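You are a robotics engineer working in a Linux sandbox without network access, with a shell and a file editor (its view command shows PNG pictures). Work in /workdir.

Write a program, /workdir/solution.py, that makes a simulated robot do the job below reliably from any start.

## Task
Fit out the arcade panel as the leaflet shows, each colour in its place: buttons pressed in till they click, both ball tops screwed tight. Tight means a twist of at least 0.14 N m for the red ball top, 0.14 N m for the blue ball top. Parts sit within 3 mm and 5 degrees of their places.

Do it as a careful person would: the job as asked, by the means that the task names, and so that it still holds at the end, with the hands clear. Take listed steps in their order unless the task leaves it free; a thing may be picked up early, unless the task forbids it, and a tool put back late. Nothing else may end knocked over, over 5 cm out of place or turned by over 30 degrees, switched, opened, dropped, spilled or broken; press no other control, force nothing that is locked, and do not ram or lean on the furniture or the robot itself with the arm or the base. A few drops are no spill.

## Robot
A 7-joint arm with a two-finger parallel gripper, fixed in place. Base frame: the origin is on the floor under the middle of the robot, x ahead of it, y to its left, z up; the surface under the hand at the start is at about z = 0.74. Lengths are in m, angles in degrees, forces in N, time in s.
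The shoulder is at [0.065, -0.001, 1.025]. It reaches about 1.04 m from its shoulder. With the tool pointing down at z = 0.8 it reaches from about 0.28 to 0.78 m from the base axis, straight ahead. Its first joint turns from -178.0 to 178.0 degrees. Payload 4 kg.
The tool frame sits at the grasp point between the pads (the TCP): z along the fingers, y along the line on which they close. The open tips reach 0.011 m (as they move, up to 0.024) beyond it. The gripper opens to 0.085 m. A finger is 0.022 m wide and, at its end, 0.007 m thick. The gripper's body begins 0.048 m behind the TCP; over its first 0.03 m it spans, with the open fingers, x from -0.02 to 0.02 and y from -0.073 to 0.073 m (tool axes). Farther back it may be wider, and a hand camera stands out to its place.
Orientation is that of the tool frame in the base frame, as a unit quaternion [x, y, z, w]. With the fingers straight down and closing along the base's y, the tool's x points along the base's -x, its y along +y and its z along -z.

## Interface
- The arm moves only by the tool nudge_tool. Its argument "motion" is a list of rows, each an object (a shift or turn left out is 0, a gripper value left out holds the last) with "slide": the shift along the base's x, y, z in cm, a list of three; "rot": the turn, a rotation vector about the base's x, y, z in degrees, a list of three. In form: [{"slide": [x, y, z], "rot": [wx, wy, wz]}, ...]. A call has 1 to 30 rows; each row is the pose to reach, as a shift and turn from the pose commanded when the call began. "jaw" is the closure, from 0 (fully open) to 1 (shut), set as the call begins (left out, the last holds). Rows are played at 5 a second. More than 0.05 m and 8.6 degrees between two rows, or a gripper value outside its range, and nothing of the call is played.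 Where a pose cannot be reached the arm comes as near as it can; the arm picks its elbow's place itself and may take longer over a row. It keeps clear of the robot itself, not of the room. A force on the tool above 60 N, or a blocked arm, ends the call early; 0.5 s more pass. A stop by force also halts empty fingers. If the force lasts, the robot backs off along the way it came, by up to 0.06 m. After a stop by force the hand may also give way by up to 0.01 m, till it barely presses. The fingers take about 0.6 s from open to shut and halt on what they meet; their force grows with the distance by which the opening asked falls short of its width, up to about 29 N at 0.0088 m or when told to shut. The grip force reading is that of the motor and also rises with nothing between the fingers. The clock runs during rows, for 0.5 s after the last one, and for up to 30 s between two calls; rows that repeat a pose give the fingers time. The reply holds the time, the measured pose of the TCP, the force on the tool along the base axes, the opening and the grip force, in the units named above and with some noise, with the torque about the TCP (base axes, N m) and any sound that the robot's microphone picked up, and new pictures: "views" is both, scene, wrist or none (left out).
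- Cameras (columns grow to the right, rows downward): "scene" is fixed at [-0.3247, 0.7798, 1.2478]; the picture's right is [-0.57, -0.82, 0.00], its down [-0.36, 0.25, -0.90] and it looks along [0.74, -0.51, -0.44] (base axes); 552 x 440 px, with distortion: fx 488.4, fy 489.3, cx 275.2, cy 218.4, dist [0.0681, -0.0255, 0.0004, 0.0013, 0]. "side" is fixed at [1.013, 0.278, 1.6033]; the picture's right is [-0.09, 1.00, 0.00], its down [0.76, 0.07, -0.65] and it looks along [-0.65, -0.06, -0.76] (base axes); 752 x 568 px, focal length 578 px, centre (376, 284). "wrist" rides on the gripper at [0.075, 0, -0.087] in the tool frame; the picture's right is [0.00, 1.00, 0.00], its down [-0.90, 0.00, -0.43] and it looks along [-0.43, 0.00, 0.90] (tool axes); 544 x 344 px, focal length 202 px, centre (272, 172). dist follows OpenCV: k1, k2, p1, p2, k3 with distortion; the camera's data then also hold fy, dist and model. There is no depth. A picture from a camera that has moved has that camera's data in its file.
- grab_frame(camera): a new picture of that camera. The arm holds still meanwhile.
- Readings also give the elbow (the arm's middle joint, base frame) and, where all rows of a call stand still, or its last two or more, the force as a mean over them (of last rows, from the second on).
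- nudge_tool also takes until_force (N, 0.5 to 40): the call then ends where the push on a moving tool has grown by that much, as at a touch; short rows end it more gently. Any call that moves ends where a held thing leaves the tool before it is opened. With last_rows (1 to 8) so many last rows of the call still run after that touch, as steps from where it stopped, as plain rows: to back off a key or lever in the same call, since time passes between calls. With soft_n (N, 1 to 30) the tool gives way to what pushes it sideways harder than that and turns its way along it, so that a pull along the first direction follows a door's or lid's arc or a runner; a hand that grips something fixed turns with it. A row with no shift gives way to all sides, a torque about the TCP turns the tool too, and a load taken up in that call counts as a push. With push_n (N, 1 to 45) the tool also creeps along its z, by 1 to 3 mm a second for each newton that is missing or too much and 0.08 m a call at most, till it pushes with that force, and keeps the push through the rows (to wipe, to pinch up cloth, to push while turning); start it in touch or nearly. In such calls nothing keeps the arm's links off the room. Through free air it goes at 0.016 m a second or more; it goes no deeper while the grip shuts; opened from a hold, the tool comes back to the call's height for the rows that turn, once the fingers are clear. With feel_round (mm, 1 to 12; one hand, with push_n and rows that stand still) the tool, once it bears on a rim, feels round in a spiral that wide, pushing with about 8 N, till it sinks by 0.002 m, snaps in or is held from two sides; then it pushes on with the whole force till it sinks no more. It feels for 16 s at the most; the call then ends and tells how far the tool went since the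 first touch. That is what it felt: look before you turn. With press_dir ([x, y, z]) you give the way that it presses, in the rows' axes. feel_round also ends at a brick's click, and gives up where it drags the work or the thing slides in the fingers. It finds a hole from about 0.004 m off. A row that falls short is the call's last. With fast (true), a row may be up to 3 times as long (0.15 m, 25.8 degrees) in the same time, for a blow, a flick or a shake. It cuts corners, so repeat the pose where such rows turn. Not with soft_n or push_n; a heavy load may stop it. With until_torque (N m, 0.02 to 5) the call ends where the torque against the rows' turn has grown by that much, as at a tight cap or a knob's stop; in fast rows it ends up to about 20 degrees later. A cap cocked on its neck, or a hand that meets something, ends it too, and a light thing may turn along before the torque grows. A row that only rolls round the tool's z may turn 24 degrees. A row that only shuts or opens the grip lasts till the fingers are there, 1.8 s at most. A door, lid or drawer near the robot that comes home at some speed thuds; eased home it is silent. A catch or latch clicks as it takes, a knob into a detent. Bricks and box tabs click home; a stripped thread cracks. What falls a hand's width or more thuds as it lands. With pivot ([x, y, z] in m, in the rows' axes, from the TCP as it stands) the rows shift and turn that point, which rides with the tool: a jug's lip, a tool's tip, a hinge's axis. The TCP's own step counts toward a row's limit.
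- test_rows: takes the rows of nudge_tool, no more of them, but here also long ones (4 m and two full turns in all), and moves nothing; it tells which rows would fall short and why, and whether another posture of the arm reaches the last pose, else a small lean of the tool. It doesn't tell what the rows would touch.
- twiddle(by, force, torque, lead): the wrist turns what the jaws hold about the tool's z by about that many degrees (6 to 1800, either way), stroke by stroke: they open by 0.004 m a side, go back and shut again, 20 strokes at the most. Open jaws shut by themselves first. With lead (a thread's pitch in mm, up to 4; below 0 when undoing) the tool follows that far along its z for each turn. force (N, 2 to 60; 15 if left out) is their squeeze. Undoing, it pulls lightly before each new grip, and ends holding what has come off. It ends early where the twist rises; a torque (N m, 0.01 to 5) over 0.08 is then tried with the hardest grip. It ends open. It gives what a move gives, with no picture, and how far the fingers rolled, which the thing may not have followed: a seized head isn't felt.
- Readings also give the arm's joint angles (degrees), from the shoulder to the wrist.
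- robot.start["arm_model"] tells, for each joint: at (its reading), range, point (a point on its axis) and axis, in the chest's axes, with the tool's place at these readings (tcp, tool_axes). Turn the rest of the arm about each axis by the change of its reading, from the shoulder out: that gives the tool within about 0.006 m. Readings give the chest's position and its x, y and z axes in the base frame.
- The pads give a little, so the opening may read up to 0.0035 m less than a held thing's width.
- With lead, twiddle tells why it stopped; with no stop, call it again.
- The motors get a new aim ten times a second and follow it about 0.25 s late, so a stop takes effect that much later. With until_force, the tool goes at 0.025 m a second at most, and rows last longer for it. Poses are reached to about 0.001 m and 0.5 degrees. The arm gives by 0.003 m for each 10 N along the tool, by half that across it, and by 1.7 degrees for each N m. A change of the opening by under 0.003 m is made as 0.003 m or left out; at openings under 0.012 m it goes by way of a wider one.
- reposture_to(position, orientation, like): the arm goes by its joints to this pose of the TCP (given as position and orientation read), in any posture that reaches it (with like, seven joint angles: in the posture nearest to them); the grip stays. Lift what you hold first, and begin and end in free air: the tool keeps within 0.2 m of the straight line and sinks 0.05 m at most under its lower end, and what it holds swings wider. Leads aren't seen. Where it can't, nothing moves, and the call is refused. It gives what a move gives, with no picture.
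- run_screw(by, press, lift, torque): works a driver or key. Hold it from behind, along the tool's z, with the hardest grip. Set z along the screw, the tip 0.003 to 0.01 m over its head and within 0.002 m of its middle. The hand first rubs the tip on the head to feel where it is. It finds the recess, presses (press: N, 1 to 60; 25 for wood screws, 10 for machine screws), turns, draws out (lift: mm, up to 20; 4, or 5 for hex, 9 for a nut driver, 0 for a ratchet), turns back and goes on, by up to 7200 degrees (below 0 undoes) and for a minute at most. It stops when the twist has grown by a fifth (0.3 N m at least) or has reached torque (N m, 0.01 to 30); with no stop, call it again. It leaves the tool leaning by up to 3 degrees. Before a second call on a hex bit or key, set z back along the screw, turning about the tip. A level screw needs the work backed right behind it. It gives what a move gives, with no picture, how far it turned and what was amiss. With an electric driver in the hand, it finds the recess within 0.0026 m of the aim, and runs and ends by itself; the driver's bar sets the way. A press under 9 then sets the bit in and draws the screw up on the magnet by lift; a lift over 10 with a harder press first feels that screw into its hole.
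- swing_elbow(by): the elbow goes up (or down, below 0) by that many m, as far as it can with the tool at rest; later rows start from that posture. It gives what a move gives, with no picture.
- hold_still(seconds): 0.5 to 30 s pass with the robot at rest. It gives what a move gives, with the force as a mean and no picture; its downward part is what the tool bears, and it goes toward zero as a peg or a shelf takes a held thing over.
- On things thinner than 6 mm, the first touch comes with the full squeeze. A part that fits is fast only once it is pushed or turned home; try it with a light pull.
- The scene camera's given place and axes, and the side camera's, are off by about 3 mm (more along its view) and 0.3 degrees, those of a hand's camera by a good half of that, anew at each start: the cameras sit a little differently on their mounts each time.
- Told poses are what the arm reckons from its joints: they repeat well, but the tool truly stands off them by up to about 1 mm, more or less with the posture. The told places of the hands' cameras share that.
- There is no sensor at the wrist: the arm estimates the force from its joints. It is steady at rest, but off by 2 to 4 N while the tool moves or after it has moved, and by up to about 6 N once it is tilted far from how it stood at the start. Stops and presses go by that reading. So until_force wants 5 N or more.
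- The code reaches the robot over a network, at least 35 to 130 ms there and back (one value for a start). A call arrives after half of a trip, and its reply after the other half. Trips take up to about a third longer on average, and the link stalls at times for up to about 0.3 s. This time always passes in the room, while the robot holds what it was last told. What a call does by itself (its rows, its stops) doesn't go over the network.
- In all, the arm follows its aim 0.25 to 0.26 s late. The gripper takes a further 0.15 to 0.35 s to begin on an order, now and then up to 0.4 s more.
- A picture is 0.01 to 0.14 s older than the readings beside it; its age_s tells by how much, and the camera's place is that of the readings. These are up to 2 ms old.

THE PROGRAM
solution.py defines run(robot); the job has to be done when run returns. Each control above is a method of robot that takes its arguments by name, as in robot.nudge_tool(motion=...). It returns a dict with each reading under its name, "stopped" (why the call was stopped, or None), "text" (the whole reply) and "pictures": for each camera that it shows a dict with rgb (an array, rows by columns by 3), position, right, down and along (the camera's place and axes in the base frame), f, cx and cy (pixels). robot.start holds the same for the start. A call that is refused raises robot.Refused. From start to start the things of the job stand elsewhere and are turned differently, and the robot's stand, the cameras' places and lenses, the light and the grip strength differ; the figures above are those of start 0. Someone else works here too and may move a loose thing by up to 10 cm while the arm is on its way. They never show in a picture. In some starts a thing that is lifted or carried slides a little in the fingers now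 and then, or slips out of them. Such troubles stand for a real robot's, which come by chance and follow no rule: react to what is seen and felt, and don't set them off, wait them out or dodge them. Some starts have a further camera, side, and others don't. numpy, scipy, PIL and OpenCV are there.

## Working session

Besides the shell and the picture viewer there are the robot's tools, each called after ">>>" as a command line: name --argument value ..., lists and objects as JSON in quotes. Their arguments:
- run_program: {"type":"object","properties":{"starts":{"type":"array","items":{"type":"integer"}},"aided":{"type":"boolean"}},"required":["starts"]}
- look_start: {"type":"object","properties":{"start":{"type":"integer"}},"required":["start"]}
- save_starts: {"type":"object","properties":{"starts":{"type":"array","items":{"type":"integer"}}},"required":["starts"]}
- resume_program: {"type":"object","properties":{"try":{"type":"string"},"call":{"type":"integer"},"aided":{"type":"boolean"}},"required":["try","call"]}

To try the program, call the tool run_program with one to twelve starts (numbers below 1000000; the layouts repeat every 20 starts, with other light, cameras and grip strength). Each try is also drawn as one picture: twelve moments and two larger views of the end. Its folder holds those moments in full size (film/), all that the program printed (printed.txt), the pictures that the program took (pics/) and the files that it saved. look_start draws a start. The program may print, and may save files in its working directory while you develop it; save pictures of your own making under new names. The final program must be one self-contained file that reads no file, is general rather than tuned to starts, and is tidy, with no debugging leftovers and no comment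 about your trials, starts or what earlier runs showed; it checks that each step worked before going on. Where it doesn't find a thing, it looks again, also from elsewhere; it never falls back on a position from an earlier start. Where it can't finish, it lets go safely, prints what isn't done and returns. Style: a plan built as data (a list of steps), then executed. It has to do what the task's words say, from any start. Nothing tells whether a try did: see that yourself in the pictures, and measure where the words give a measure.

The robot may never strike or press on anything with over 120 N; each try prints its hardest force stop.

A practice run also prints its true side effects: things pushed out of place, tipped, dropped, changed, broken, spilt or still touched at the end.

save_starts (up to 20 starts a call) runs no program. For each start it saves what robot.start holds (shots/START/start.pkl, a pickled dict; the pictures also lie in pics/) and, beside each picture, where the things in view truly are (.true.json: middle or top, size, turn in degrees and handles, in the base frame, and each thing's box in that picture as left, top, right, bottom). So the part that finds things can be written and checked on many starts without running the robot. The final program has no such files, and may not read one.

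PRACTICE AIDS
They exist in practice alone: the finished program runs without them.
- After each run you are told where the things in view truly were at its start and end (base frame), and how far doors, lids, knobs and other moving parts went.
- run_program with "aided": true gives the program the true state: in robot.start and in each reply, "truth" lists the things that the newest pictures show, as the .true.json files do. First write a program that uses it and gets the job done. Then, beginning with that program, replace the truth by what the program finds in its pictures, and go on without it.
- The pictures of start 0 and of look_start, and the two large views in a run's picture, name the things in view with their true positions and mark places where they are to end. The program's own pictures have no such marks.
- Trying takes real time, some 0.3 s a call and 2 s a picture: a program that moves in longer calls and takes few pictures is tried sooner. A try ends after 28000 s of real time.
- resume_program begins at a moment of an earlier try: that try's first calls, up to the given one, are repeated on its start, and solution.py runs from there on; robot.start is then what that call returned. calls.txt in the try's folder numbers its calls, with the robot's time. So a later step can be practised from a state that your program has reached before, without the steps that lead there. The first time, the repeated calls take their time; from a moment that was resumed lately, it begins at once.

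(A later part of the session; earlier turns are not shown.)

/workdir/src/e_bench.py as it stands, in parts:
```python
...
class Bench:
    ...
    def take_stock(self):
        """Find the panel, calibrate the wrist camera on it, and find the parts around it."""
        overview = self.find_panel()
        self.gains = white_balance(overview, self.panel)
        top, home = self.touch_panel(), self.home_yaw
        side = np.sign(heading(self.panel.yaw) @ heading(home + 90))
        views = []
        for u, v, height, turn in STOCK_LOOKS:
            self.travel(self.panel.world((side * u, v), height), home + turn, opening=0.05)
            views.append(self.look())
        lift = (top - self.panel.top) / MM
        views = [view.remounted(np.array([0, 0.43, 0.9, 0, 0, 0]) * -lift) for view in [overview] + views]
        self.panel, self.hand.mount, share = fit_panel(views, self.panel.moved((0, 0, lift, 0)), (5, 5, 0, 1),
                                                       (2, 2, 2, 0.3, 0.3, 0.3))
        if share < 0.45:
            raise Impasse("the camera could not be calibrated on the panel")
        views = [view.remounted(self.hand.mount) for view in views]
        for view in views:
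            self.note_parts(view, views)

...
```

```bash
cd /workdir && cat src/f_job.py dev/rec.py dev/build.sh
```

```text
# ---------------------------------------------------------------- the steps

@dataclass
class Step:
    kind: str
    colour: str
    where: str

    @property
    def place(self):
        return {**HOLES, **SHAFTS}[self.where]

    def __str__(self):
        return f"{self.colour} {self.kind} at {self.where}"


def build_plan():
    """The leaflet's steps, in its order."""
    rows = (("player 1 back", ("red", "yellow", "green")), ("player 1 front", ("blue", "white", "purple")),
            ("player 2 back", ("green", "white", "red")), ("player 2 front", ("yellow", "purple", "blue")))
    plan = [Step("button", colour, f"{row} {column + 1}") for row, colours in rows for column, colour in enumerate(colours)]
    plan.append(Step("button", "orange", "start"))
    plan += [Step(kind, "black", stick) for kind in ("sleeve", "disc") for stick in SHAFTS]
    plan += [Step("ball", "red", "player 1 stick"), Step("ball", "blue", "player 2 stick")]
    return plan


class Fitter:
    """Carries out steps on the bench."""

    def __init__(self, bench):
        self.bench, self.hand = bench, bench.hand
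        self.held = None
        self.last_seen = None

    # ---- taking a part

    def grip_position(self, part):
        return part.waist + GRIPS[part.kind].depth * UP

    def inspect(self, step):
        """Find a part for the step and look at it from above. Returns it with the view."""
        bench = self.bench
        for _ in range(8):
            if not bench.candidates(step):
                bench.search(step, self.last_seen)
            known = bench.candidates(step)[0]
            self.last_seen = known.waist
            yaw = bench.roomy_yaw(self.grip_position(known), GRIPS[step.kind].wide, known)
            view = bench.look_at(known.waist, bench.travel_height, yaw, opening=GRIPS[step.kind].wide)
            spots = [spot for spot in bench.spots(view)
                     if spot.colour == step.colour and flat_distance(spot.waist, known.waist) < 0.025]
            if not spots:
                bench.loose.remove(known)
            bench.note_parts(view)
            if spots:
                spot = min(spots, key=lambda spot: flat_distance(spot.waist, known.waist))
                part = recognise([bench.beside_panel(view, spot)], spot, [step.kind])[0]
                trace("A", step, spot=spot, part=part)
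                part.odds = known.odds
                part.foot = part.foot + max(bench.panel.board - part.lowest(), 0) * UP
                bench.loose[bench.loose.index(known)] = part
                return part, view
        raise Setback("the part is never where it was seen")

    def fetch(self, step):
        """Take a part for the step and lift it clear."""
        bench, hand, grip = self.bench, self.hand, GRIPS[step.kind]
        part, from_above = self.inspect(step)
        position = self.grip_position(part)
        bench.travel(at_height(position, bench.travel_height), bench.roomy_yaw(position, grip.wide, part))
        hand.go(position + 35 * MM * UP)
        if not hand.lower(position[2]):
            raise Setback("the fingers met something on the way down")
        fits = recognise([bench.beside_panel(view, part) for view in (from_above, bench.look())], part, KINDS[step.colour])
        trace("B", step, fits=fits)
        close = next(fit for fit in fits if fit.kind == step.kind)
        if fits[0].match < 0.3:
            raise Setback("the part is not between the fingers")
        if fits[0].match > close.match:
            part.kind, part.odds = fits[0].kind, {fits[0].kind: 1.0}
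            raise Setback(f"that is a {fits[0].name}")
        if np.linalg.norm(self.grip_position(close) - hand.position) > 1.5 * MM:
            hand.move(self.grip_position(close), step=3 * MM, until_force=6)
        hand.set_opening(0.0)
        if abs(hand.opening - grip.width) > 2.5 * MM:
            hand.set_opening(grip.wide)
            raise Setback("the grip has the wrong width")
        bench.loose.remove(part)
        position, rotation = hand.measured
        self.held = Part(step.kind, step.colour, rotation.inv().apply(close.foot - position) * [1, 0, 1], -UP)
        trace("gripped", step, view=bench.look(), held=self.held)
        hand.go(hand.position + 20 * MM * UP, step=7 * MM)

    # ---- putting it in its place

    def held_part(self):
        position, rotation = self.hand.measured
        return Part(self.held.kind, self.held.colour, position + rotation.apply(self.held.foot), rotation.apply(self.held.axis))

    def check_grip(self):
        if self.hand.opening < GRIPS[self.held.kind].width - 5 * MM:
            raise Setback("the part has left the fingers")

    def offer_up(self, step, rim, depth):
        """Lower the held part over its place till its foot is depth under the rim, or bears on it if depth is nil."""
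        bench, hand, grip = self.bench, self.hand, GRIPS[step.kind]
        seat = bench.panel.world(step.place, rim - depth)
        yaw = bench.roomy_yaw(seat + self.held.foot[2] * UP, grip.ajar)
        bench.travel(at_height(seat - pointing(yaw).apply(self.held.foot), bench.travel_height), yaw)
        self.check_grip()
        view = bench.look(self.held_part())
        panel = bench.follow_panel(view)
        trace("C", step, view=view, held=self.held_part(), shift=bench.panel.local(panel.middle))
        aim = panel.world(step.place, rim) - hand.rotation.apply(self.held.foot)
        for along, across in NUDGES:
            position = aim + (along * heading(yaw) + across * heading(yaw + 90)) * MM
            hand.go(position + 9 * MM * UP)
            hand.lower(position[2] - (depth or 8 * MM), force=6 if depth else 5, step=3 * MM)
            self.check_grip()
            trace("lowered", step, above=hand.measured[0][2] - position[2])
            if not depth or hand.measured[0][2] < position[2] - 0.6 * depth:
                return
            hand.go(at_height(hand.position, position[2] + 5 * MM))
        raise Setback("the part does not go on")

    def let_go(self, step, height):
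        """Open the fingers, rise, and see where the part is. Returns it as it should stand, and as it does."""
        bench, hand = self.bench, self.hand
        hand.set_opening(GRIPS[step.kind].ajar)
        self.held = None
        due = Part(step.kind, step.colour, bench.panel.world(step.place, height), UP)
        self.last_seen = due.waist
        hand.go(at_height(hand.position, due.highest() + 48 * MM), rest=1)
        view = hand.view()
        seen = Part(step.kind, step.colour, *fit_outline([view], step.kind, due.foot, slides=[UP], reaches=(3, 2)))
        trace("D", step, view=view, seen=seen, due=due)
        return due, seen

    def fit_button(self, step):
        hand, top = self.hand, self.bench.panel.top
        self.offer_up(step, 0.0, 5 * MM)
        due, seen = self.let_go(step, -18 * MM)
        seated = due.highest() + tip_reach(0.0)
        hand.sounds.clear()
        hand.go(at_height(due.foot, seated + 14 * MM), opening=0.0, rest=2)
        for force in (22, 32, 40):
            hand.lower(seated - 14 * MM, force=force, step=3 * MM)
            trace("pressed", step, above=hand.measured[0][2] - seated, sounds=hand.sounds)
            if hand.sounds:
                return due
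            hand.go(at_height(hand.position, seated + 6 * MM))
        raise Setback("the button did not click")

    def fit_sleeve(self, step):
        self.offer_up(step, SHAFT_HEIGHT, SHAFT_HEIGHT - 1 * MM)
        return self.let_go(step, 0.0)[0]

    def fit_disc(self, step):
        over_tips = tip_reach(GRIPS["disc"].width) - self.held.foot[2]
        self.offer_up(step, SHAFT_HEIGHT, SHAFT_HEIGHT - max(over_tips, 0) - 1.5 * MM)
        return self.let_go(step, 0.0)[0]

    def fit_ball(self, step):
        hand = self.hand
        self.offer_up(step, SHAFT_HEIGHT, 0.0)
        for _ in range(6):
            hand.take_over(self.bench.robot.twiddle(by=1800, force=15, torque=0.3, lead=1.0))
            self.held = None
            if hand.reading["stopped"] and self.is_tight():
                return self.let_go(step, 30.5 * MM)[0]
        raise Setback("the ball top does not get tight")

    def is_tight(self):
        """Grip the ball hard and turn on by a few degrees: a tight one resists."""
        hand = self.hand
        hand.go(yaw=self.bench.home_yaw)
        hand.set_opening(0.0)
        twists = []
        for _ in range(4):
            hand.go(yaw=hand.yaw - 1.5)
            twists.append(hand.reading["wrist_torque"][2])
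            if len(twists) > 1 and min(twists[-2:]) > TIGHT_TWIST:
                break
        trace("twists", None, twists=twists)
        return min(twists[-2:]) > TIGHT_TWIST

    def carry_out(self, step):
        fit = {"button": self.fit_button, "sleeve": self.fit_sleeve, "disc": self.fit_disc, "ball": self.fit_ball}
        for _ in range(6):
            try:
                if self.held is None:
                    self.fetch(step)
                self.bench.fitted.append(fit[step.kind](step))
                return
            except Setback as setback:
                print(f"{step}: {setback}; trying again")
                trace("setback", step, view=self.hand.view())
                if self.held is not None and self.hand.opening < GRIPS[step.kind].width - 5 * MM:
                    self.held, self.last_seen = None, self.hand.position
        raise Impasse(f"the {step} could not be fitted")


def run(robot):
    plan = build_plan()
    bench = Bench(robot)
    fitter = Fitter(bench)
    try:
        bench.take_stock()
        trace("stock", None, bench=bench)
        while plan:
            fitter.carry_out(plan[0])
            print(f"done: {plan.pop(0)}")
    except (Impasse, Setback, robot.Refused) as trouble:
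        print(f"stopped: {trouble}")
        print("not done:", ", ".join(map(str, plan)))
    if bench.panel is not None:
        bench.hand.move(at_height(bench.hand.position, bench.panel.top + 0.24))


# ---- development only
import pickle as _pickle, time as _time
np.set_printoptions(suppress=True, precision=1, linewidth=200)
_LOG = open('log.txt', 'w'); _SHOTS = []; _STATE = {'n': 0}
_O = np.array([0.338, 0.253, 0.757]); _M = np.array([[1, -1, 0], [1, 1, 0], [0, 0, 2 ** .5]]) / 2 ** .5
def _b(p): return _M @ (np.asarray(p) - _O) * 1000
def _fmt(x):
    if isinstance(x, Part): return '<%s %s ax%s m%.2f %s>' % (x.name, _b(x.foot) if x.foot[2] > .5 else x.foot * 1000, np.round(x.axis * 100).astype(int), x.match, {k: round(float(v), 2) for k, v in x.odds.items()} or '')
    if isinstance(x, View): return '#%d' % (len(_SHOTS) - 1)
    if isinstance(x, Bench): return 'panel %s %.2f mount %s\n  ' % (_b(x.panel.middle), x.panel.yaw, np.round(x.hand.mount, 2).tolist()) + '\n  '.join(map(_fmt, x.loose))
    if isinstance(x, (list, tuple)): return '[' + ', '.join(map(_fmt, x)) + ']'
    if isinstance(x, np.ndarray): return str(x * 1000)
    if isinstance(x, float): return '%.4f' % x
    return str(x)
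def trace(tag, step=None, **kw):
    print('T', tag, step or '', *['%s=%s' % (k, _fmt(v)) for k, v in kw.items()], file=_LOG, flush=True)
    if _SHOTS and 'name' not in _SHOTS[-1]:
        _SHOTS[-1].update(name=tag, step=str(step), info={k: (v.kind, v.colour, v.foot, v.axis) for k, v in kw.items() if isinstance(v, Part)})
    if 'bench' in kw: _pickle.dump((kw['bench'].panel.middle, kw['bench'].panel.yaw, kw['bench'].hand.mount, kw['bench'].gains), open('cal.pkl', 'wb'))
_KNOWN = ['stopped', 'text', 'time', 'position', 'orientation', 'contact_force', 'wrist_torque', 'opening', 'grasp_force', 'joint angles', 'elbow', "joints allow a turn about the tool's z of", 'chest position', 'chest axes', 'truth', 'pictures', 'mean force']
class _Rec:
    def __init__(s, robot): s.r = robot; s.start = s.last = robot.start; s.Refused = robot.Refused
    def __getattr__(s, name):
        def call(**kw):
            r = getattr(s.r, name)(**kw); _STATE['n'] += 1
            if name == 'grab_frame':
                _SHOTS.append(dict(pic=r['pictures'][kw['camera']], position=s.last['position'], orientation=s.last['orientation'], opening=s.last['opening'], truth=r.get('truth'), call=_STATE['n']))
                print('c%d picture #%d' % (_STATE['n'], len(_SHOTS) - 1), file=_LOG)
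            elif 'position' in r:
                s.last = r
                print('c%d' % _STATE['n'], name[:5], 't%.1f' % r['time'], _b(r['position']), 'y%.0f' % (bearing(Rotation.from_quat(r['orientation']).apply([0, 1, 0])) - 90), 'o%.1f' % (r['opening'] * 1000), 'F', r['contact_force'], 'Tz', r['wrist_torque'][2], {k: v for k, v in kw.items() if k not in ('motion', 'position', 'orientation', 'like')} or '', (r['stopped'] or '')[:110], {k: v for k, v in r.items() if k not in _KNOWN} or '', file=_LOG, flush=True)
            return r
        return call
_print = print
def print(*a, **k):
    _print(*a, **k)
    if 'file' not in k: _print('P', *a, file=_LOG, flush=True)
_run = run
def run(robot):
    t = _time.time()
    try: _run(_Rec(robot))
    finally:
        for s in _SHOTS: s.setdefault('name', '')
        _pickle.dump(_SHOTS, open('shots.pkl', 'wb')); _print('wall %.0f cpu %.0f' % (_time.time() - t, _time.process_time()))
#!/bin/bash
cd /workdir; cat src/[a-y]_*.py dev/rec.py $@ > solution.py; python3 -m pyflakes solution.py 2>/dev/null | head; python3 -c "import ast;ast.parse(open('solution.py').read())"; wc -l solution.py
```

```bash
cd /workdir && sed -i 's/np.array(\[0, 0.43, 0.9, 0, 0, 0\]) \* -lift/np.array([0, 0.43, -0.9, 0, 0, 0]) * lift/' src/e_bench.py && grep -n "0.43" src/e_bench.py && dev/build.sh && nproc && cat dev/lib.py
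```

```text
98:        views = [view.remounted(np.array([0, 0.43, -0.9, 0, 0, 0]) * lift) for view in [overview] + views]
1118 solution.py
2
import sys,pickle,glob
exec(''.join(open(f).read() for f in sorted(glob.glob('/workdir/src/[a-y]_*.py'))))
from mont import mont
from geo import B,toB
np.set_printoptions(suppress=True,precision=2,linewidth=200)
def shots(run): return pickle.load(open(f'/workdir/runs/{run}/shots.pkl','rb'))
def draw(view,fits,k=5,half=45,centre=None):
    c=view.project(fits[0][1]+fits[0][2]*0.014) if centre is None else centre
    x0,y0=int(c[0]-half),int(c[1]-half)
    M=np.float32([[k,0,-x0*k+(k-1)/2],[0,k,-y0*k+(k-1)/2]])
    im=cv2.warpAffine(np.ascontiguousarray(view.rgb[:,:,::-1]),M,(2*half*k,2*half*k),flags=cv2.INTER_CUBIC)
    for kind,foot,axis in fits:
        P,_=silhouette(view,kind,foot,axis); px=view.project(P)
        for p,ok in zip(px,view.shows(px)):
            q=M@[p[0],p[1],1]; cv2.circle(im,(int(round(q[0])),int(round(q[1]))),1,(0,255,0) if ok else (0,0,255),-1)
    return im
def wv(s,mount=np.zeros(6)): return wrist_view(s['pic'],np.array(s['position']),Rotation.from_quat(s['orientation']),s['opening'],mount)
def showmask(v):
    im=v.rgb[:,:,::-1].copy(); im[v.free==0]=(im[v.free==0]*0.6+np.array([60,0,60])).astype(np.uint8); return im
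T_={'blue':[(0,0),(300,71)],'yellow':[(-300,1),(300,1)],'purple':[(-370,1),(370,141)],'white':[(-300,71),(370,71)],'red':[(-370,71),(300,141)],'orange':[(-300,141)],'green':[(-370,141),(370,1)]}
items=[(c,'button',B(u/1e3,w/1e3,.757)) for c,ps in T_.items() for u,w in ps]+[('black','sleeve',B(s*.089,0,.763)) for s in(1,-1)]+[('black','disc',B(s*.155,0,.773)) for s in(1,-1)]+[('red','ball',B(-.221,0,.763)),('blue','ball',B(.221,0,.763))]
def hideholes(v,panel):
    v.hide([rings('disc',panel.world(h))[0]*0.8+0.2*panel.world(h) for h in HOLES.values()]+[np.vstack([rings('sleeve',panel.world(h,z))[0] for z in(0,.008)]) for h in SHAFTS.values()],1)
```

>>> run_program --starts '[33,34,36,37]' --aided true

```text
start 33: the program ran to its end; ended at 1226 s after 780 calls; force stops 0; side effects: none; picture: runs/009_start33/film.png
truly, at the start (base frame, m): shaft sleeve middle [0.275, 0.316, 0.778], turned 45.0 degrees; dust disc middle [0.228, 0.362, 0.774], turned 45.0 degrees; shaft sleeve middle [0.401, 0.19, 0.778], turned 45.0 degrees; dust disc middle [0.447, 0.143, 0.774], turned 45.0 degrees; red arcade button middle [0.65, 0.141, 0.771], turned 45.0 degrees; yellow arcade button middle [0.551, 0.042, 0.771], turned 45.0 degrees; green arcade button middle [0.601, -0.007, 0.771], turned 45.0 degrees; blue arcade button middle [0.338, 0.253, 0.771], turned 45.0 degrees; white arcade button middle [0.65, 0.042, 0.771], turned 45.0 degrees; purple arcade button middle [0.077, 0.516, 0.771], turned 45.0 degrees; green arcade button middle [0.176, 0.615, 0.771], turned 45.0 degrees; white arcade button middle [0.176, 0.516, 0.771], turned 45.0 degrees; red arcade button middle [0.127, 0.565, 0.771], turned 45.0 degrees; yellow arcade button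 middle [0.127, 0.466, 0.771], turned 45.0 degrees; purple arcade button middle [0.7, 0.092, 0.771], turned 45.0 degrees; blue arcade button middle [0.601, 0.092, 0.771], turned 45.0 degrees
truly, at the end (base frame, m): shaft sleeve middle [0.31, 0.485, 0.842], turned 43.0 degrees; dust disc middle [0.31, 0.485, 0.828], turned 75.0 degrees; shaft sleeve middle [0.48, 0.317, 0.842], turned 45.0 degrees; dust disc middle [0.48, 0.317, 0.828], turned 75.0 degrees; red arcade button middle [0.604, 0.223, 0.823], turned 34.0 degrees; yellow arcade button middle [0.511, 0.248, 0.823], turned 56.0 degrees; green arcade button middle [0.54, 0.277, 0.823], turned 45.0 degrees; blue arcade button middle [0.34, 0.416, 0.823], turned 45.0 degrees; white arcade button middle [0.579, 0.256, 0.823], turned 0.0 degrees; purple arcade button middle [0.404, 0.362, 0.823], turned 83.0 degrees; green arcade button middle [0.434, 0.391, 0.823], turned 105.0 degrees; white arcade button middle [0.378, 0.395, 0.823], turned 60.0 degrees; red arcade button middle [0.37, 0.446, 0.823], turned 45.0 degrees; yellow arcade button middle [0.408, 0.425, 0.823], turned 0.0 degrees; purple arcade button middle [0.549, 0.227, 0.823], turned 11.0 degrees; blue arcade button middle [0.575, 0.193, 0.823], turned 146.0 degrees
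done: red button at player 1 back 1
done: yellow button at player 1 back 2
done: green button at player 1 back 3
done: blue button at player 1 front 1
done: white button at player 1 front 2
done: purple button at player 1 front 3
done: green button at player 2 back 1
done: white button at player 2 back 2
done: red button at player 2 back 3
done: yellow button at player 2 front 1
done: purple button at player 2 front 2
done: blue button at player 2 front 3
done: orange button at start
done: black sleeve at player 1 stick
done: black sleeve at player 2 stick
done: black disc at player 1 stick
done: black disc at player 2 stick
done: red ball at player 1 stick
blue ball at player 2 stick: a move ended early (stopped in row 3: the held thing left the tool); trying again
blue ball at player 2 stick: that is a blue button; trying again
blue ball at player 2 stick: the part is never where it was seen; trying again
blue ball at player 2 stick: the part is never where it was seen; trying again
blue ball at player 2 stick: the part is never where it was seen; trying again
blue ball at player 2 stick: the part is never where it was seen; trying again
stopped: the blue ball at player 2 stick could not be fitted
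not done: blue ball at player 2 stick
wall 2594 cpu 73

start 34: the program ran to its end; ended at 412 s after 346 calls; force stops 0; side effects: none; picture: runs/009_start34/film.png
truly, at the start (base frame, m): shaft sleeve middle [0.275, 0.316, 0.778], turned 45.0 degrees; dust disc middle [0.228, 0.362, 0.774], turned 45.0 degrees; shaft sleeve middle [0.401, 0.19, 0.778], turned 45.0 degrees; dust disc middle [0.447, 0.143, 0.774], turned 45.0 degrees; red arcade button middle [0.65, 0.141, 0.771], turned 45.0 degrees; yellow arcade button middle [0.551, 0.042, 0.771], turned 45.0 degrees; green arcade button middle [0.601, -0.008, 0.771], turned 45.0 degrees; blue arcade button middle [0.338, 0.253, 0.771], turned 45.0 degrees; white arcade button middle [0.65, 0.042, 0.771], turned 45.0 degrees; purple arcade button middle [0.078, 0.516, 0.771], turned 45.0 degrees; green arcade button middle [0.177, 0.615, 0.771], turned 45.0 degrees; white arcade button middle [0.177, 0.516, 0.771], turned 45.0 degrees; red arcade button middle [0.127, 0.565, 0.771], turned 45.0 degrees; yellow arcade button middle [0.127, 0.466, 0.771], turned 45.0 degrees; purple arcade button middle [0.7, 0.091, 0.771], turned 45.0 degrees; blue arcade button middle [0.601, 0.091, 0.771], turned 45.0 degrees
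truly, at the end (base frame, m): shaft sleeve middle [0.275, 0.316, 0.778], turned 45.0 degrees; dust disc middle [0.228, 0.362, 0.774], turned 45.0 degrees; shaft sleeve middle [0.401, 0.19, 0.778], turned 45.0 degrees; dust disc middle [0.447, 0.143, 0.774], turned 45.0 degrees; red arcade button middle [0.595, 0.229, 0.823], turned 25.0 degrees; yellow arcade button middle [0.502, 0.254, 0.823], turned 45.0 degrees; green arcade button middle [0.531, 0.284, 0.823], turned 45.0 degrees; blue arcade button middle [0.332, 0.424, 0.823], turned 45.0 degrees; white arcade button middle [0.57, 0.263, 0.823], turned 55.0 degrees; purple arcade button middle [0.396, 0.369, 0.823], turned 90.0 degrees; green arcade button middle [0.425, 0.398, 0.823], turned 105.0 degrees; white arcade button middle [0.37, 0.403, 0.823], turned 59.0 degrees; red arcade button middle [0.362, 0.454, 0.823], turned 45.0 degrees; yellow arcade button middle [0.4, 0.432, 0.823], turned -35.0 degrees; purple arcade button middle [0.54, 0.233, 0.823], turned 12.0 degrees; blue arcade button middle [0.565, 0.199, 0.823], turned 55.0 degrees
done: red button at player 1 back 1
done: yellow button at player 1 back 2
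done: green button at player 1 back 3
done: blue button at player 1 front 1
done: white button at player 1 front 2
done: purple button at player 1 front 3
done: green button at player 2 back 1
done: white button at player 2 back 2
done: red button at player 2 back 3
done: yellow button at player 2 front 1
done: purple button at player 2 front 2
done: blue button at player 2 front 3
done: orange button at start
black sleeve at player 1 stick: the part is not between the fingers; trying again
black sleeve at player 1 stick: the part is not between the fingers; trying again
black sleeve at player 1 stick: the part is not between the fingers; trying again
black sleeve at player 1 stick: the part is not between the fingers; trying again
black sleeve at player 1 stick: the part is not between the fingers; trying again
black sleeve at player 1 stick: the part is not between the fingers; trying again
stopped: the black sleeve at player 1 stick could not be fitted
not done: black sleeve at player 1 stick, black sleeve at player 2 stick, black disc at player 1 stick, black disc at player 2 stick, red ball at player 1 stick, blue ball at player 2 stick
wall 843 cpu 36

start 36: the program ran to its end; ended at 982 s after 514 calls; force stops 0; side effects: arcade box was pushed out of place; picture: runs/009_start36/film.png
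truly, at the start (base frame, m): shaft sleeve middle [0.275, 0.316, 0.778], turned 45.0 degrees; dust disc middle [0.228, 0.362, 0.774], turned 45.0 degrees; shaft sleeve middle [0.401, 0.19, 0.778], turned 45.0 degrees; dust disc middle [0.447, 0.143, 0.774], turned 45.0 degrees; red arcade button middle [0.65, 0.141, 0.771], turned 45.0 degrees; yellow arcade button middle [0.551, 0.042, 0.771], turned 45.0 degrees; green arcade button middle [0.601, -0.008, 0.771], turned 45.0 degrees; blue arcade button middle [0.338, 0.253, 0.771], turned 45.0 degrees; white arcade button middle [0.65, 0.042, 0.771], turned 45.0 degrees; purple arcade button middle [0.078, 0.516, 0.771], turned 45.0 degrees; green arcade button middle [0.177, 0.615, 0.771], turned 45.0 degrees; white arcade button middle [0.177, 0.516, 0.771], turned 45.0 degrees; red arcade button middle [0.127, 0.565, 0.771], turned 45.0 degrees; yellow arcade button middle [0.127, 0.466, 0.771], turned 45.0 degrees; purple arcade button middle [0.7, 0.091, 0.771], turned 45.0 degrees; blue arcade button middle [0.601, 0.091, 0.771], turned 45.0 degrees
truly, at the end (base frame, m): shaft sleeve middle [0.273, 0.469, 0.846], turned 64.0 degrees; dust disc middle [0.272, 0.468, 0.833], turned 65.0 degrees; shaft sleeve middle [0.406, 0.269, 0.853], turned 33.0 degrees; dust disc middle [0.405, 0.269, 0.839], turned 55.0 degrees; red arcade button middle [0.509, 0.152, 0.837], turned 22.0 degrees; yellow arcade button middle [0.422, 0.195, 0.837], turned 34.0 degrees; green arcade button middle [0.457, 0.218, 0.835], turned 34.0 degrees; blue arcade button middle [0.288, 0.394, 0.831], turned 90.0 degrees; white arcade button middle [0.49, 0.19, 0.836], turned 43.0 degrees; purple arcade button middle [0.34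, 0.328, 0.833], turned 64.0 degrees; green arcade button middle [0.375, 0.351, 0.831], turned 94.0 degrees; white arcade button middle [0.322, 0.366, 0.832], turned -74.0 degrees; red arcade button middle [0.323, 0.417, 0.829], turned 113.0 degrees; yellow arcade button middle [0.357, 0.389, 0.83], turned -11.0 degrees; purple arcade button middle [0.455, 0.167, 0.838], turned 2.0 degrees; blue arcade button middle [0.474, 0.128, 0.839], turned 45.0 degrees
done: red button at player 1 back 1
done: yellow button at player 1 back 2
done: green button at player 1 back 3
done: blue button at player 1 front 1
done: white button at player 1 front 2
done: purple button at player 1 front 3
done: green button at player 2 back 1
done: white button at player 2 back 2
done: red button at player 2 back 3
done: yellow button at player 2 front 1
done: purple button at player 2 front 2
done: blue button at player 2 front 3
done: orange button at start
done: black sleeve at player 1 stick
done: black sleeve at player 2 stick
done: black disc at player 1 stick
done: black disc at player 2 stick
done: red ball at player 1 stick
blue ball at player 2 stick: the ball top does not get tight; trying again
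blue ball at player 2 stick: the part is not between the fingers; trying again
blue ball at player 2 stick: the part is not between the fingers; trying again
blue ball at player 2 stick: the fingers met something on the way down; trying again
blue ball at player 2 stick: the part is not between the fingers; trying again
blue ball at player 2 stick: the part is not between the fingers; trying again
stopped: the blue ball at player 2 stick could not be fitted
not done: blue ball at player 2 stick
wall 2280 cpu 41

start 37: the program ran to its end; ended at 851 s after 419 calls; force stops 0; side effects: none; picture: runs/009_start37/film.png
truly, at the start (base frame, m): shaft sleeve middle [0.275, 0.316, 0.778], turned 45.0 degrees; dust disc middle [0.228, 0.362, 0.774], turned 45.0 degrees; shaft sleeve middle [0.401, 0.19, 0.778], turned 45.0 degrees; dust disc middle [0.447, 0.143, 0.774], turned 45.0 degrees; red arcade button middle [0.65, 0.141, 0.771], turned 45.0 degrees; yellow arcade button middle [0.551, 0.042, 0.771], turned 45.0 degrees; green arcade button middle [0.601, -0.008, 0.771], turned 45.0 degrees; blue arcade button middle [0.338, 0.253, 0.771], turned 45.0 degrees; white arcade button middle [0.65, 0.042, 0.771], turned 45.0 degrees; purple arcade button middle [0.078, 0.516, 0.771], turned 45.0 degrees; green arcade button middle [0.177, 0.615, 0.771], turned 45.0 degrees; white arcade button middle [0.177, 0.516, 0.771], turned 45.0 degrees; red arcade button middle [0.127, 0.565, 0.771], turned 45.0 degrees; yellow arcade button middle [0.127, 0.466, 0.771], turned 45.0 degrees; purple arcade button middle [0.7, 0.091, 0.771], turned 45.0 degrees; blue arcade button middle [0.601, 0.091, 0.771], turned 45.0 degrees
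truly, at the end (base frame, m): shaft sleeve middle [0.302, 0.493, 0.842], turned 45.0 degrees; dust disc middle [0.302, 0.493, 0.828], turned 75.0 degrees; shaft sleeve middle [0.472, 0.323, 0.842], turned 45.0 degrees; dust disc middle [0.473, 0.323, 0.828], turned 15.0 degrees; red arcade button middle [0.595, 0.229, 0.823], turned 25.0 degrees; yellow arcade button middle [0.502, 0.254, 0.823], turned 45.0 degrees; green arcade button middle [0.532, 0.284, 0.823], turned 45.0 degrees; blue arcade button middle [0.332, 0.424, 0.823], turned 45.0 degrees; white arcade button middle [0.57, 0.263, 0.823], turned 55.0 degrees; purple arcade button middle [0.396, 0.369, 0.823], turned 90.0 degrees; green arcade button middle [0.425, 0.398, 0.823], turned 104.0 degrees; white arcade button middle [0.37, 0.403, 0.823], turned -62.0 degrees; red arcade button middle [0.362, 0.454, 0.823], turned 125.0 degrees; yellow arcade button middle [0.4, 0.432, 0.823], turned 80.0 degrees; purple arcade button middle [0.54, 0.233, 0.823], turned 73.0 degrees; blue arcade button middle [0.565, 0.199, 0.823], turned 45.0 degrees
done: red button at player 1 back 1
done: yellow button at player 1 back 2
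done: green button at player 1 back 3
done: blue button at player 1 front 1
done: white button at player 1 front 2
done: purple button at player 1 front 3
done: green button at player 2 back 1
done: white button at player 2 back 2
done: red button at player 2 back 3
done: yellow button at player 2 front 1
done: purple button at player 2 front 2
done: blue button at player 2 front 3
done: orange button at start
done: black sleeve at player 1 stick
done: black sleeve at player 2 stick
done: black disc at player 1 stick
done: black disc at player 2 stick
done: red ball at player 1 stick
done: blue ball at player 2 stick
wall 1951 cpu 37
```

```bash
cd /workdir/runs && head -75 009_start37/log.txt | cut -c1-220
```

```text
c1 repos t14.8 [ -3.5 103.2 310.3] y-135 o85.1 F [2.0, -2.0, -1.8] Tz -0.09   
c2 nudge t15.8 [ -3.4 103.2 310.2] y-135 o85.1 F [2.1, -2.0, -1.9] Tz -0.08   
c3 picture #0
c4 nudge t23.1 [  2.3 112.5 159.1] y-135 o0.0 F [2.9, -3.5, -0.6] Tz -0.19 {'jaw': 1.0}  
c5 nudge t24.1 [  2.1 113.1 109. ] y-135 o0.0 F [1.2, -1.9, -0.9] Tz 0.05   
c6 nudge t27.2 [  2.3 112.9  94.1] y-135 o0.0 F [-0.5, -1.3, 2.1] Tz -0.04 {'until_force': 5} stopped in row 13: the force on the tool changed by as much as was asked; the commanded pose now lies on the r {'stopped in ro
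c7 nudge t28.3 [  1.6 112.5 160.4] y-135 o0.0 F [-0.7, -2.2, -0.3] Tz -0.07   
c8 nudge t31.5 [102.5 147.  163.3] y-225 o50.4 F [1.6, -1.6, 0.3] Tz -0.19 {'jaw': 0.4117647058823529}  
c9 picture #1
c10 nudge t33.9 [122.2 127.6 163.8] y-165 o50.4 F [0.0, -3.8, -0.1] Tz -0.17 {'jaw': 0.4117647058823529}  
c11 picture #2
c12 nudge t35.8 [302.8  76.8 223.6] y-135 o50.4 F [0.5, -2.6, 0.4] Tz -0.2 {'jaw': 0.4117647058823529}  
c13 picture #3
c14 nudge t38.0 [  1.1  -2.5 223.6] y-135 o50.4 F [-0.1, -2.7, -0.4] Tz -0.08 {'jaw': 0.4117647058823529}  
c15 picture #4
c16 nudge t40.0 [-88.7 147.9 163.2] y-90 o50.4 F [0.6, -0.2, -0.6] Tz -0.2 {'jaw': 0.4117647058823529}  
c17 picture #5
c18 nudge t42.1 [-57.6 147.4 163.3] y-45 o50.4 F [-0.1, -1.8, -0.5] Tz -0.06 {'jaw': 0.4117647058823529}  
c19 picture #6
c20 nudge t45.3 [-298.5   77.7  223.6] y-135 o50.4 F [0.7, -2.1, -0.6] Tz -0.11 {'jaw': 0.4117647058823529}  
c21 picture #7
T stock  bench=panel [  0.4 155.6  70.1] -44.98 mount [-0.91, 1.08, 4.16, 0.16, -0.05, -0.12]
  <blue ball [221.9  -0.6   6.5] ax[  0   0 100] m0.69 {'ball': 0.12, 'button': -0.12}>
  <blue button [ 0.6 -0.6  0.4] ax[  0   0 100] m0.73 {'button': 0.15, 'ball': -0.15}>
  <blue button [300.4  71.4   0.8] ax[  0   0 100] m0.73 {'button': 0.14, 'ball': -0.14}>
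  <green button [370.9   1.2   0.3] ax[  0   0 100] m0.70 {'button': 0.0}>
  <green button [-373.1  141.    -3.6] ax[  0   0 100] m0.63 {'button': 0.0}>
  <purple button [-369.8    1.    -0.1] ax[  0   0 100] m0.69 {'button': 0.0}>
  <purple button [371.1 141.3   0.1] ax[  0   0 100] m0.74 {'button': 0.0}>
  <red ball [-220.7   -0.4    7.5] ax[  0   0 100] m0.64 {'ball': 0.13, 'button': -0.13}>
  <red button [-370.6   70.9   -1. ] ax[  0   0 100] m0.50 {'button': 0.07, 'ball': -0.07}>
  <red button [305.6 139.9  -6.8] ax[  0   0 100] m0.38 {'button': 0.03, 'ball': -0.03}>
  <yellow button [300.2   1.7   1.1] ax[  0   0 100] m0.66 {'button': 0.0}>
  <yellow button [-299.9    1.1    0.3] ax[  0   0 100] m0.64 {'button': 0.0}>
  <orange button [-300.1  141.3    0.7] ax[  0   0 100] m0.69 {'button': 0.0}>
  <white button [370.5  71.4   0.8] ax[  0   0 100] m0.69 {'button': 0.0}>
  <white button [-299.8   71.3    0.4] ax[  0   0 100] m0.73 {'button': 0.0}>
  <black sleeve [89.5 -0.5  6.4] ax[  0   0 100] m0.91 {'sleeve': 0.34, 'disc': -0.34}>
  <black sleeve [-88.4  -0.6   6.3] ax[  0   0 100] m0.88 {'sleeve': 0.35, 'disc': -0.35}>
  <black disc [155.6  -0.5  16.3] ax[  0   0 100] m0.81 {'disc': 0.27, 'sleeve': -0.27}>
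  <black disc [-154.4   -0.6   16.3] ax[  0   0 100] m0.81 {'disc': 0.31, 'sleeve': -0.31}>
  <black sleeve [352.4 141.   -3.3] ax[  0   0 100] m0.26 {'sleeve': 0.02, 'disc': -0.02}>
  <black disc [-336.7    2.1   21.7] ax[  0   0 100] m0.29 {'disc': 0.05, 'sleeve': -0.05}>
  <black sleeve [346.   70.6   4. ] ax[  0   0 100] m0.27 {'sleeve': 0.02, 'disc': -0.02}>
  <black disc [-274.1  142.    15.8] ax[  0   0 100] m0.28 {'disc': 0.01, 'sleeve': -0.01}>
  <black disc [-336.2   77.    22.5] ax[  0   0 100] m0.26 {'disc': 0.01, 'sleeve': -0.01}>
c22 nudge t53.2 [-410.7   60.5  155.8] y-210 o50.4 F [1.4, -2.7, 0.6] Tz -0.1 {'jaw': 0.4117647058823529}  
c23 picture #8
T A red button at player 1 back 1 spot=<red button [-369.5   71.4   -2.4] ax[  0   0 100] m0.00 > part=<red button [-371.2   71.7   -4.5] ax[  0   0 100] m0.58 >
c24 nudge t54.6 [-370.1   71.8  156.1] y-210 o50.4 F [-0.1, -0.8, 1.3] Tz -0.15   
c25 nudge t55.6 [-370.4   71.8   69.9] y-210 o50.4 F [1.3, -2.5, 2.7] Tz -0.13   
c26 nudge t57.8 [-370.5   71.8   34.9] y-210 o50.4 F [-0.1, -2.1, 0.1] Tz -0.02 {'until_force': 6}  
c27 picture #9
T B red button at player 1 back 1 fits=[<red button [-369.8   71.7    0.4] ax[  0   0 100] m0.65 >, <red ball [-371.7   71.1    1. ] ax[  0   0 100] m0.37 >]
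c28 nudge t59.3 [-370.6   71.9   35.2] y-210 o33.6 F [-0.1, -2.0, -0.1] Tz -0.02 {'jaw': 1.0}  
c29 picture #10
T gripped red button at player 1 back 1 view=#10 held=<red button [ 0.7  0.  34.8] ax[   0    0 -100] m0.00 >
c30 nudge t60.5 [-370.5   72.    54.6] y-210 o33.6 F [0.8, -1.5, 0.2] Tz -0.18   
c31 nudge t61.9 [-371.4   71.8  156.5] y-210 o33.6 F [1.3, -2.6, -1.0] Tz -0.03   
c32 nudge t64.6 [-124.5  158.4  155.4] y-135 o33.6 F [-0.3, -1.4, -0.4] Tz -0.06   
c33 picture #11
T C red button at player 1 back 1 view=#11 held=<red button [-124.4  159.1  120.6] ax[  0   0 100] m0.00 > shift=[-0.3  0.1  0. ]
c34 nudge t65.6 [-124.5  158.   113.9] y-135 o33.6 F [0.3, -2.4, 0.3] Tz -0.14   
c35 nudge t67.2 [-125.   158.4  100.1] y-135 o33.6 F [0.4, -1.6, -1.1] Tz -0.1 {'until_force': 6}  
T lowered red button at player 1 back 1 above=-0.0048
c36 nudge t68.3 [-125.1  158.5  100.2] y-135 o38.8 F [0.7, -1.7, -0.9] Tz -0.1 {'jaw': 0.5411764705882354}  
c37 nudge t69.3 [-124.9  158.5  128.4] y-135 o38.8 F [0.0, -2.7, 0.6] Tz -0.17   
c38 picture #12
T D red button at player 1 back 1 view=#12 seen=<red button [-124.6  158.6   54. ] ax[  0   0 100] m0.53 > due=<red button [-124.6  158.6   52.1] ax[  0   0 100] m0.00 >
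c39 nudge t70.5 [-124.2  158.7  117.8] y-135 o0.0 F [1.3, -1.9, 0.2] Tz -0.13 {'jaw': 1.0}  
c40 nudge t73.4 [-124.7  159.   104.1] y-135 o0.0 F [2.2, -3.1, 0.1] Tz -0.14 {'until_force': 22} stopped in row 10: the force on the tool changed by as much as was asked; the commanded pose now lies on the r {'heard': '
T pressed red button at player 1 back 1 above=0.0000 sounds=[snap]
P done: red button at player 1 back 1
c41 nudge t74.5 [-124.   158.4  155.4] y-135 o0.0 F [0.6, -2.3, -1.4] Tz -0.2   
c42 nudge t77.2 [-339.6   -9.6  156.3] y-210 o50.0 F [1.6, -1.7, -1.4] Tz -0.2 {'jaw': 0.4117647058823529}  
```

```bash
cd /workdir/runs && for s in 33 34 36 37; do echo == $s; grep "^T C" 009_start$s/log.txt | sed 's/.*shift=//' | tr -s ' ' | tr '\n' ' '; echo; done; grep -n "twidd" 009_start3[367]/log.txt | cut -c1-330
```

```text
== 33
[-0.2 -0.1 0. ] [-0.4 -0.1 0. ] [0.1 0. 0. ] [-0. -0.2 0. ] [-0.4 -0.2 0. ] [-0.1 -0.3 0. ] [0.6 0.8 0. ] [-0.3 0.4 0. ] [ 0.2 -0.1 0. ] [-0.1 -0.1 0. ] [0.3 0.1 0. ] [ 0.2 -0. 0. ] [-0.6 0.4 0. ] [-0.6 -0.3 0. ] [ 0.3 -0.4 0. ] [-0.2 -0.3 0. ] [ 0.5 -0.2 0. ] [-0.4 0.3 0. ] [-0.2 -0.3 0. ] 
== 34
[-0.4 0.4 0. ] [-0.2 0. 0. ] [0. 0. 0.] [-0. -0.1 0. ] [-0.3 -0.2 0. ] [0. 0. 0.] [ 0.1 -0.2 0. ] [0.2 0.3 0. ] [0.3 0.1 0. ] [ 0.1 -0.2 0. ] [0.6 0.2 0. ] [-0.1 0.3 0. ] [ 0.1 -0.1 0. ] 
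== 36
[-0.1 -0.1 0. ] [ 0.1 -0.4 0. ] [ 0.2 -0.2 0. ] [-0.1 -0.3 0. ] [-0.3 -0.3 0. ] [ 0. -0.4 0. ] [0. 0.1 0. ] [-0.3 0.2 0. ] [0. 0.2 0. ] [-0.1 -0.1 0. ] [0.2 0.1 0. ] [0.2 0.3 0. ] [-0. 0.1 0. ] [-0.1 -0.3 0. ] [0.3 0.1 0. ] [-0.2 -0.1 0. ] [ 0.2 -0.2 0. ] [-0.2 -0.3 0. ] [ 0.5 -0.3 0. ] 
== 37
[-0.3 0.1 0. ] [-0.2 0.1 0. ] [-0.1 -0. 0. ] [ 0. -0.2 0. ] [ 0.1 -0. 0. ] [-0.1 -0. 0. ] [0.1 0. 0. ] [0.1 0.3 0. ] [0.3 0.5 0. ] [ 0.1 -0.2 0. ] [ 0.2 -0. 0. ] [ 0. -0.1 0. ] [0.2 0.2 0. ] [-0.4 -0. 0. ] [0.2 0. 0. ] [-0.4 -0.2 0. ] [0.6 0.1 0. ] [-0.3 0.1 0. ] [0.2 0.1 0. ] 
009_start33/log.txt:558:c395 twidd t557.1 [-194.5  144.2  134.7] y55 o50.8 F [1.0, -0.7, -0.3] Tz -0.13 {'by': 1800, 'force': 15, 'torque': 0.3, 'lead': 1.0}  {'fingers rolled': 890.0, 'strokes': 6}
009_start33/log.txt:559:c396 twidd t617.6 [-194.9  144.9  134.2] y55 o50.8 F [1.8, -1.6, -0.2] Tz 0.08 {'by': 1800, 'force': 15, 'torque': 0.3, 'lead': 1.0}  {'fingers rolled': 720.0, 'strokes': 5}
009_start33/log.txt:560:c397 twidd t669.9 [-195.   145.1  134.3] y-119 o50.4 F [1.5, -0.7, 0.5] Tz 0.27 {'by': 1800, 'force': 15, 'torque': 0.3, 'lead': 1.0} the twist at the wrist rose to the torque asked for {'fingers rolled': 399.0, 'strokes': 5}
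009_start33/log.txt:590:c419 twidd t759.5 [ 45.4 144.7 134.3] y15 o49.3 F [-0.5, -0.4, 0.2] Tz 0.14 {'by': 1800, 'force': 15, 'torque': 0.3, 'lead': 1.0}  {'fingers rolled': 930.0, 'strokes': 6}
009_start33/log.txt:591:c420 twidd t819.6 [ 27.8 144.9 124.3] y-225 o0.0 F [-0.1, -1.6, 1.0] Tz 0.13 {'by': 1800, 'force': 15, 'torque': 0.3, 'lead': 1.0} the grip shut on nothing {'fingers rolled': 360.0, 'strokes': 5}
009_start36/log.txt:561:c394 twidd t538.2 [-194.9  144.3  134.9] y55 o50.8 F [1.3, 0.1, 1.1] Tz -0.1 {'by': 1800, 'force': 15, 'torque': 0.3, 'lead': 1.0}  {'fingers rolled': 890.0, 'strokes': 6}
009_start36/log.txt:562:c395 twidd t598.9 [-195.   144.8  133.5] y54 o50.8 F [1.8, 0.7, 1.8] Tz -0.19 {'by': 1800, 'force': 15, 'torque': 0.3, 'lead': 1.0}  {'fingers rolled': 720.0, 'strokes': 5}
009_start36/log.txt:563:c396 twidd t650.6 [-194.9  144.1  133.5] y-118 o50.4 F [0.0, 0.9, 0.7] Tz -0.2 {'by': 1800, 'force': 15, 'torque': 0.3, 'lead': 1.0} the twist at the wrist rose to the torque asked for {'fingers rolled': 399.0, 'strokes': 5}
009_start36/log.txt:594:c419 twidd t739.2 [ 45.  144.7 133.1] y15 o49.1 F [2.0, 0.9, 1.8] Tz -0.12 {'by': 1800, 'force': 15, 'torque': 0.3, 'lead': 1.0}  {'fingers rolled': 930.0, 'strokes': 6}
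009_start36/log.txt:595:c420 twidd t800.1 [ 44.5 144.3 132.3] y15 o49.1 F [1.3, 0.0, 0.8] Tz -0.17 {'by': 1800, 'force': 15, 'torque': 0.3, 'lead': 1.0}  {'fingers rolled': 720.0, 'strokes': 5}
009_start36/log.txt:596:c421 twidd t851.4 [ 45.1 144.5 133.1] y-180 o49.7 F [1.3, 0.1, 1.1] Tz -0.15 {'by': 1800, 'force': 15, 'torque': 0.3, 'lead': 1.0} the twist at the wrist rose to the torque asked for {'fingers rolled': 360.0, 'strokes': 5}
009_start36/log.txt:604:c428 twidd t869.1 [ 45.  144.5 133.4] y-149 o50.0 F [1.1, 0.1, 1.0] Tz -0.16 {'by': 1800, 'force': 15, 'torque': 0.3, 'lead': 1.0} the twist at the wrist rose to the torque asked for {'fingers rolled': 2.0, 'strokes': 2}
009_start36/log.txt:612:c435 twidd t886.5 [ 45.  144.7 133.4] y-149 o49.7 F [0.2, 0.4, 1.3] Tz -0.15 {'by': 1800, 'force': 15, 'torque': 0.3, 'lead': 1.0} the twist at the wrist rose to the torque asked for {'fingers rolled': 2.0, 'strokes': 2}
009_start36/log.txt:620:c442 twidd t903.9 [ 45.1 145.  133.5] y-151 o50.0 F [1.2, -0.2, -0.2] Tz -0.16 {'by': 1800, 'force': 15, 'torque': 0.3, 'lead': 1.0} the twist at the wrist rose to the torque asked for {'fingers rolled': 2.0, 'strokes': 2}
009_start37/log.txt:546:c382 twidd t532.0 [-195.4  145.   135. ] y54 o50.4 F [1.1, -3.2, -0.4] Tz -0.18 {'by': 1800, 'force': 15, 'torque': 0.3, 'lead': 1.0}  {'fingers rolled': 890.0, 'strokes': 6}
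009_start37/log.txt:547:c383 twidd t594.1 [-195.3  144.7  135.2] y54 o49.7 F [1.0, -1.6, 0.4] Tz -0.11 {'by': 1800, 'force': 15, 'torque': 0.3, 'lead': 1.0}  {'fingers rolled': 720.0, 'strokes': 5}
009_start37/log.txt:548:c384 twidd t646.0 [-195.2  144.7  134.8] y-118 o50.4 F [0.8, -2.7, -0.7] Tz -0.14 {'by': 1800, 'force': 15, 'torque': 0.3, 'lead': 1.0} the twist at the wrist rose to the torque asked for {'fingers rolled': 399.0, 'strokes': 5}
009_start37/log.txt:580:c408 twidd t737.7 [ 44.8 144.  134.8] y15 o50.4 F [1.8, -2.1, 0.1] Tz -0.15 {'by': 1800, 'force': 15, 'torque': 0.3, 'lead': 1.0}  {'fingers rolled': 930.0, 'strokes': 6}
009_start37/log.txt:581:c409 twidd t798.4 [ 44.8 144.7 133.5] y15 o50.4 F [-0.4, -1.0, -1.2] Tz -0.12 {'by': 1800, 'force': 15, 'torque': 0.3, 'lead': 1.0}  {'fingers rolled': 720.0, 'strokes': 5}
009_start37/log.txt:582:c410 twidd t838.8 [ 45.  144.2 133.7] y49 o50.4 F [1.5, -2.3, 1.6] Tz -0.12 {'by': 1800, 'force': 15, 'torque': 0.3, 'lead': 1.0} the twist at the wrist rose to the torque asked for {'fingers rolled': 320.0, 'strokes': 4}
```

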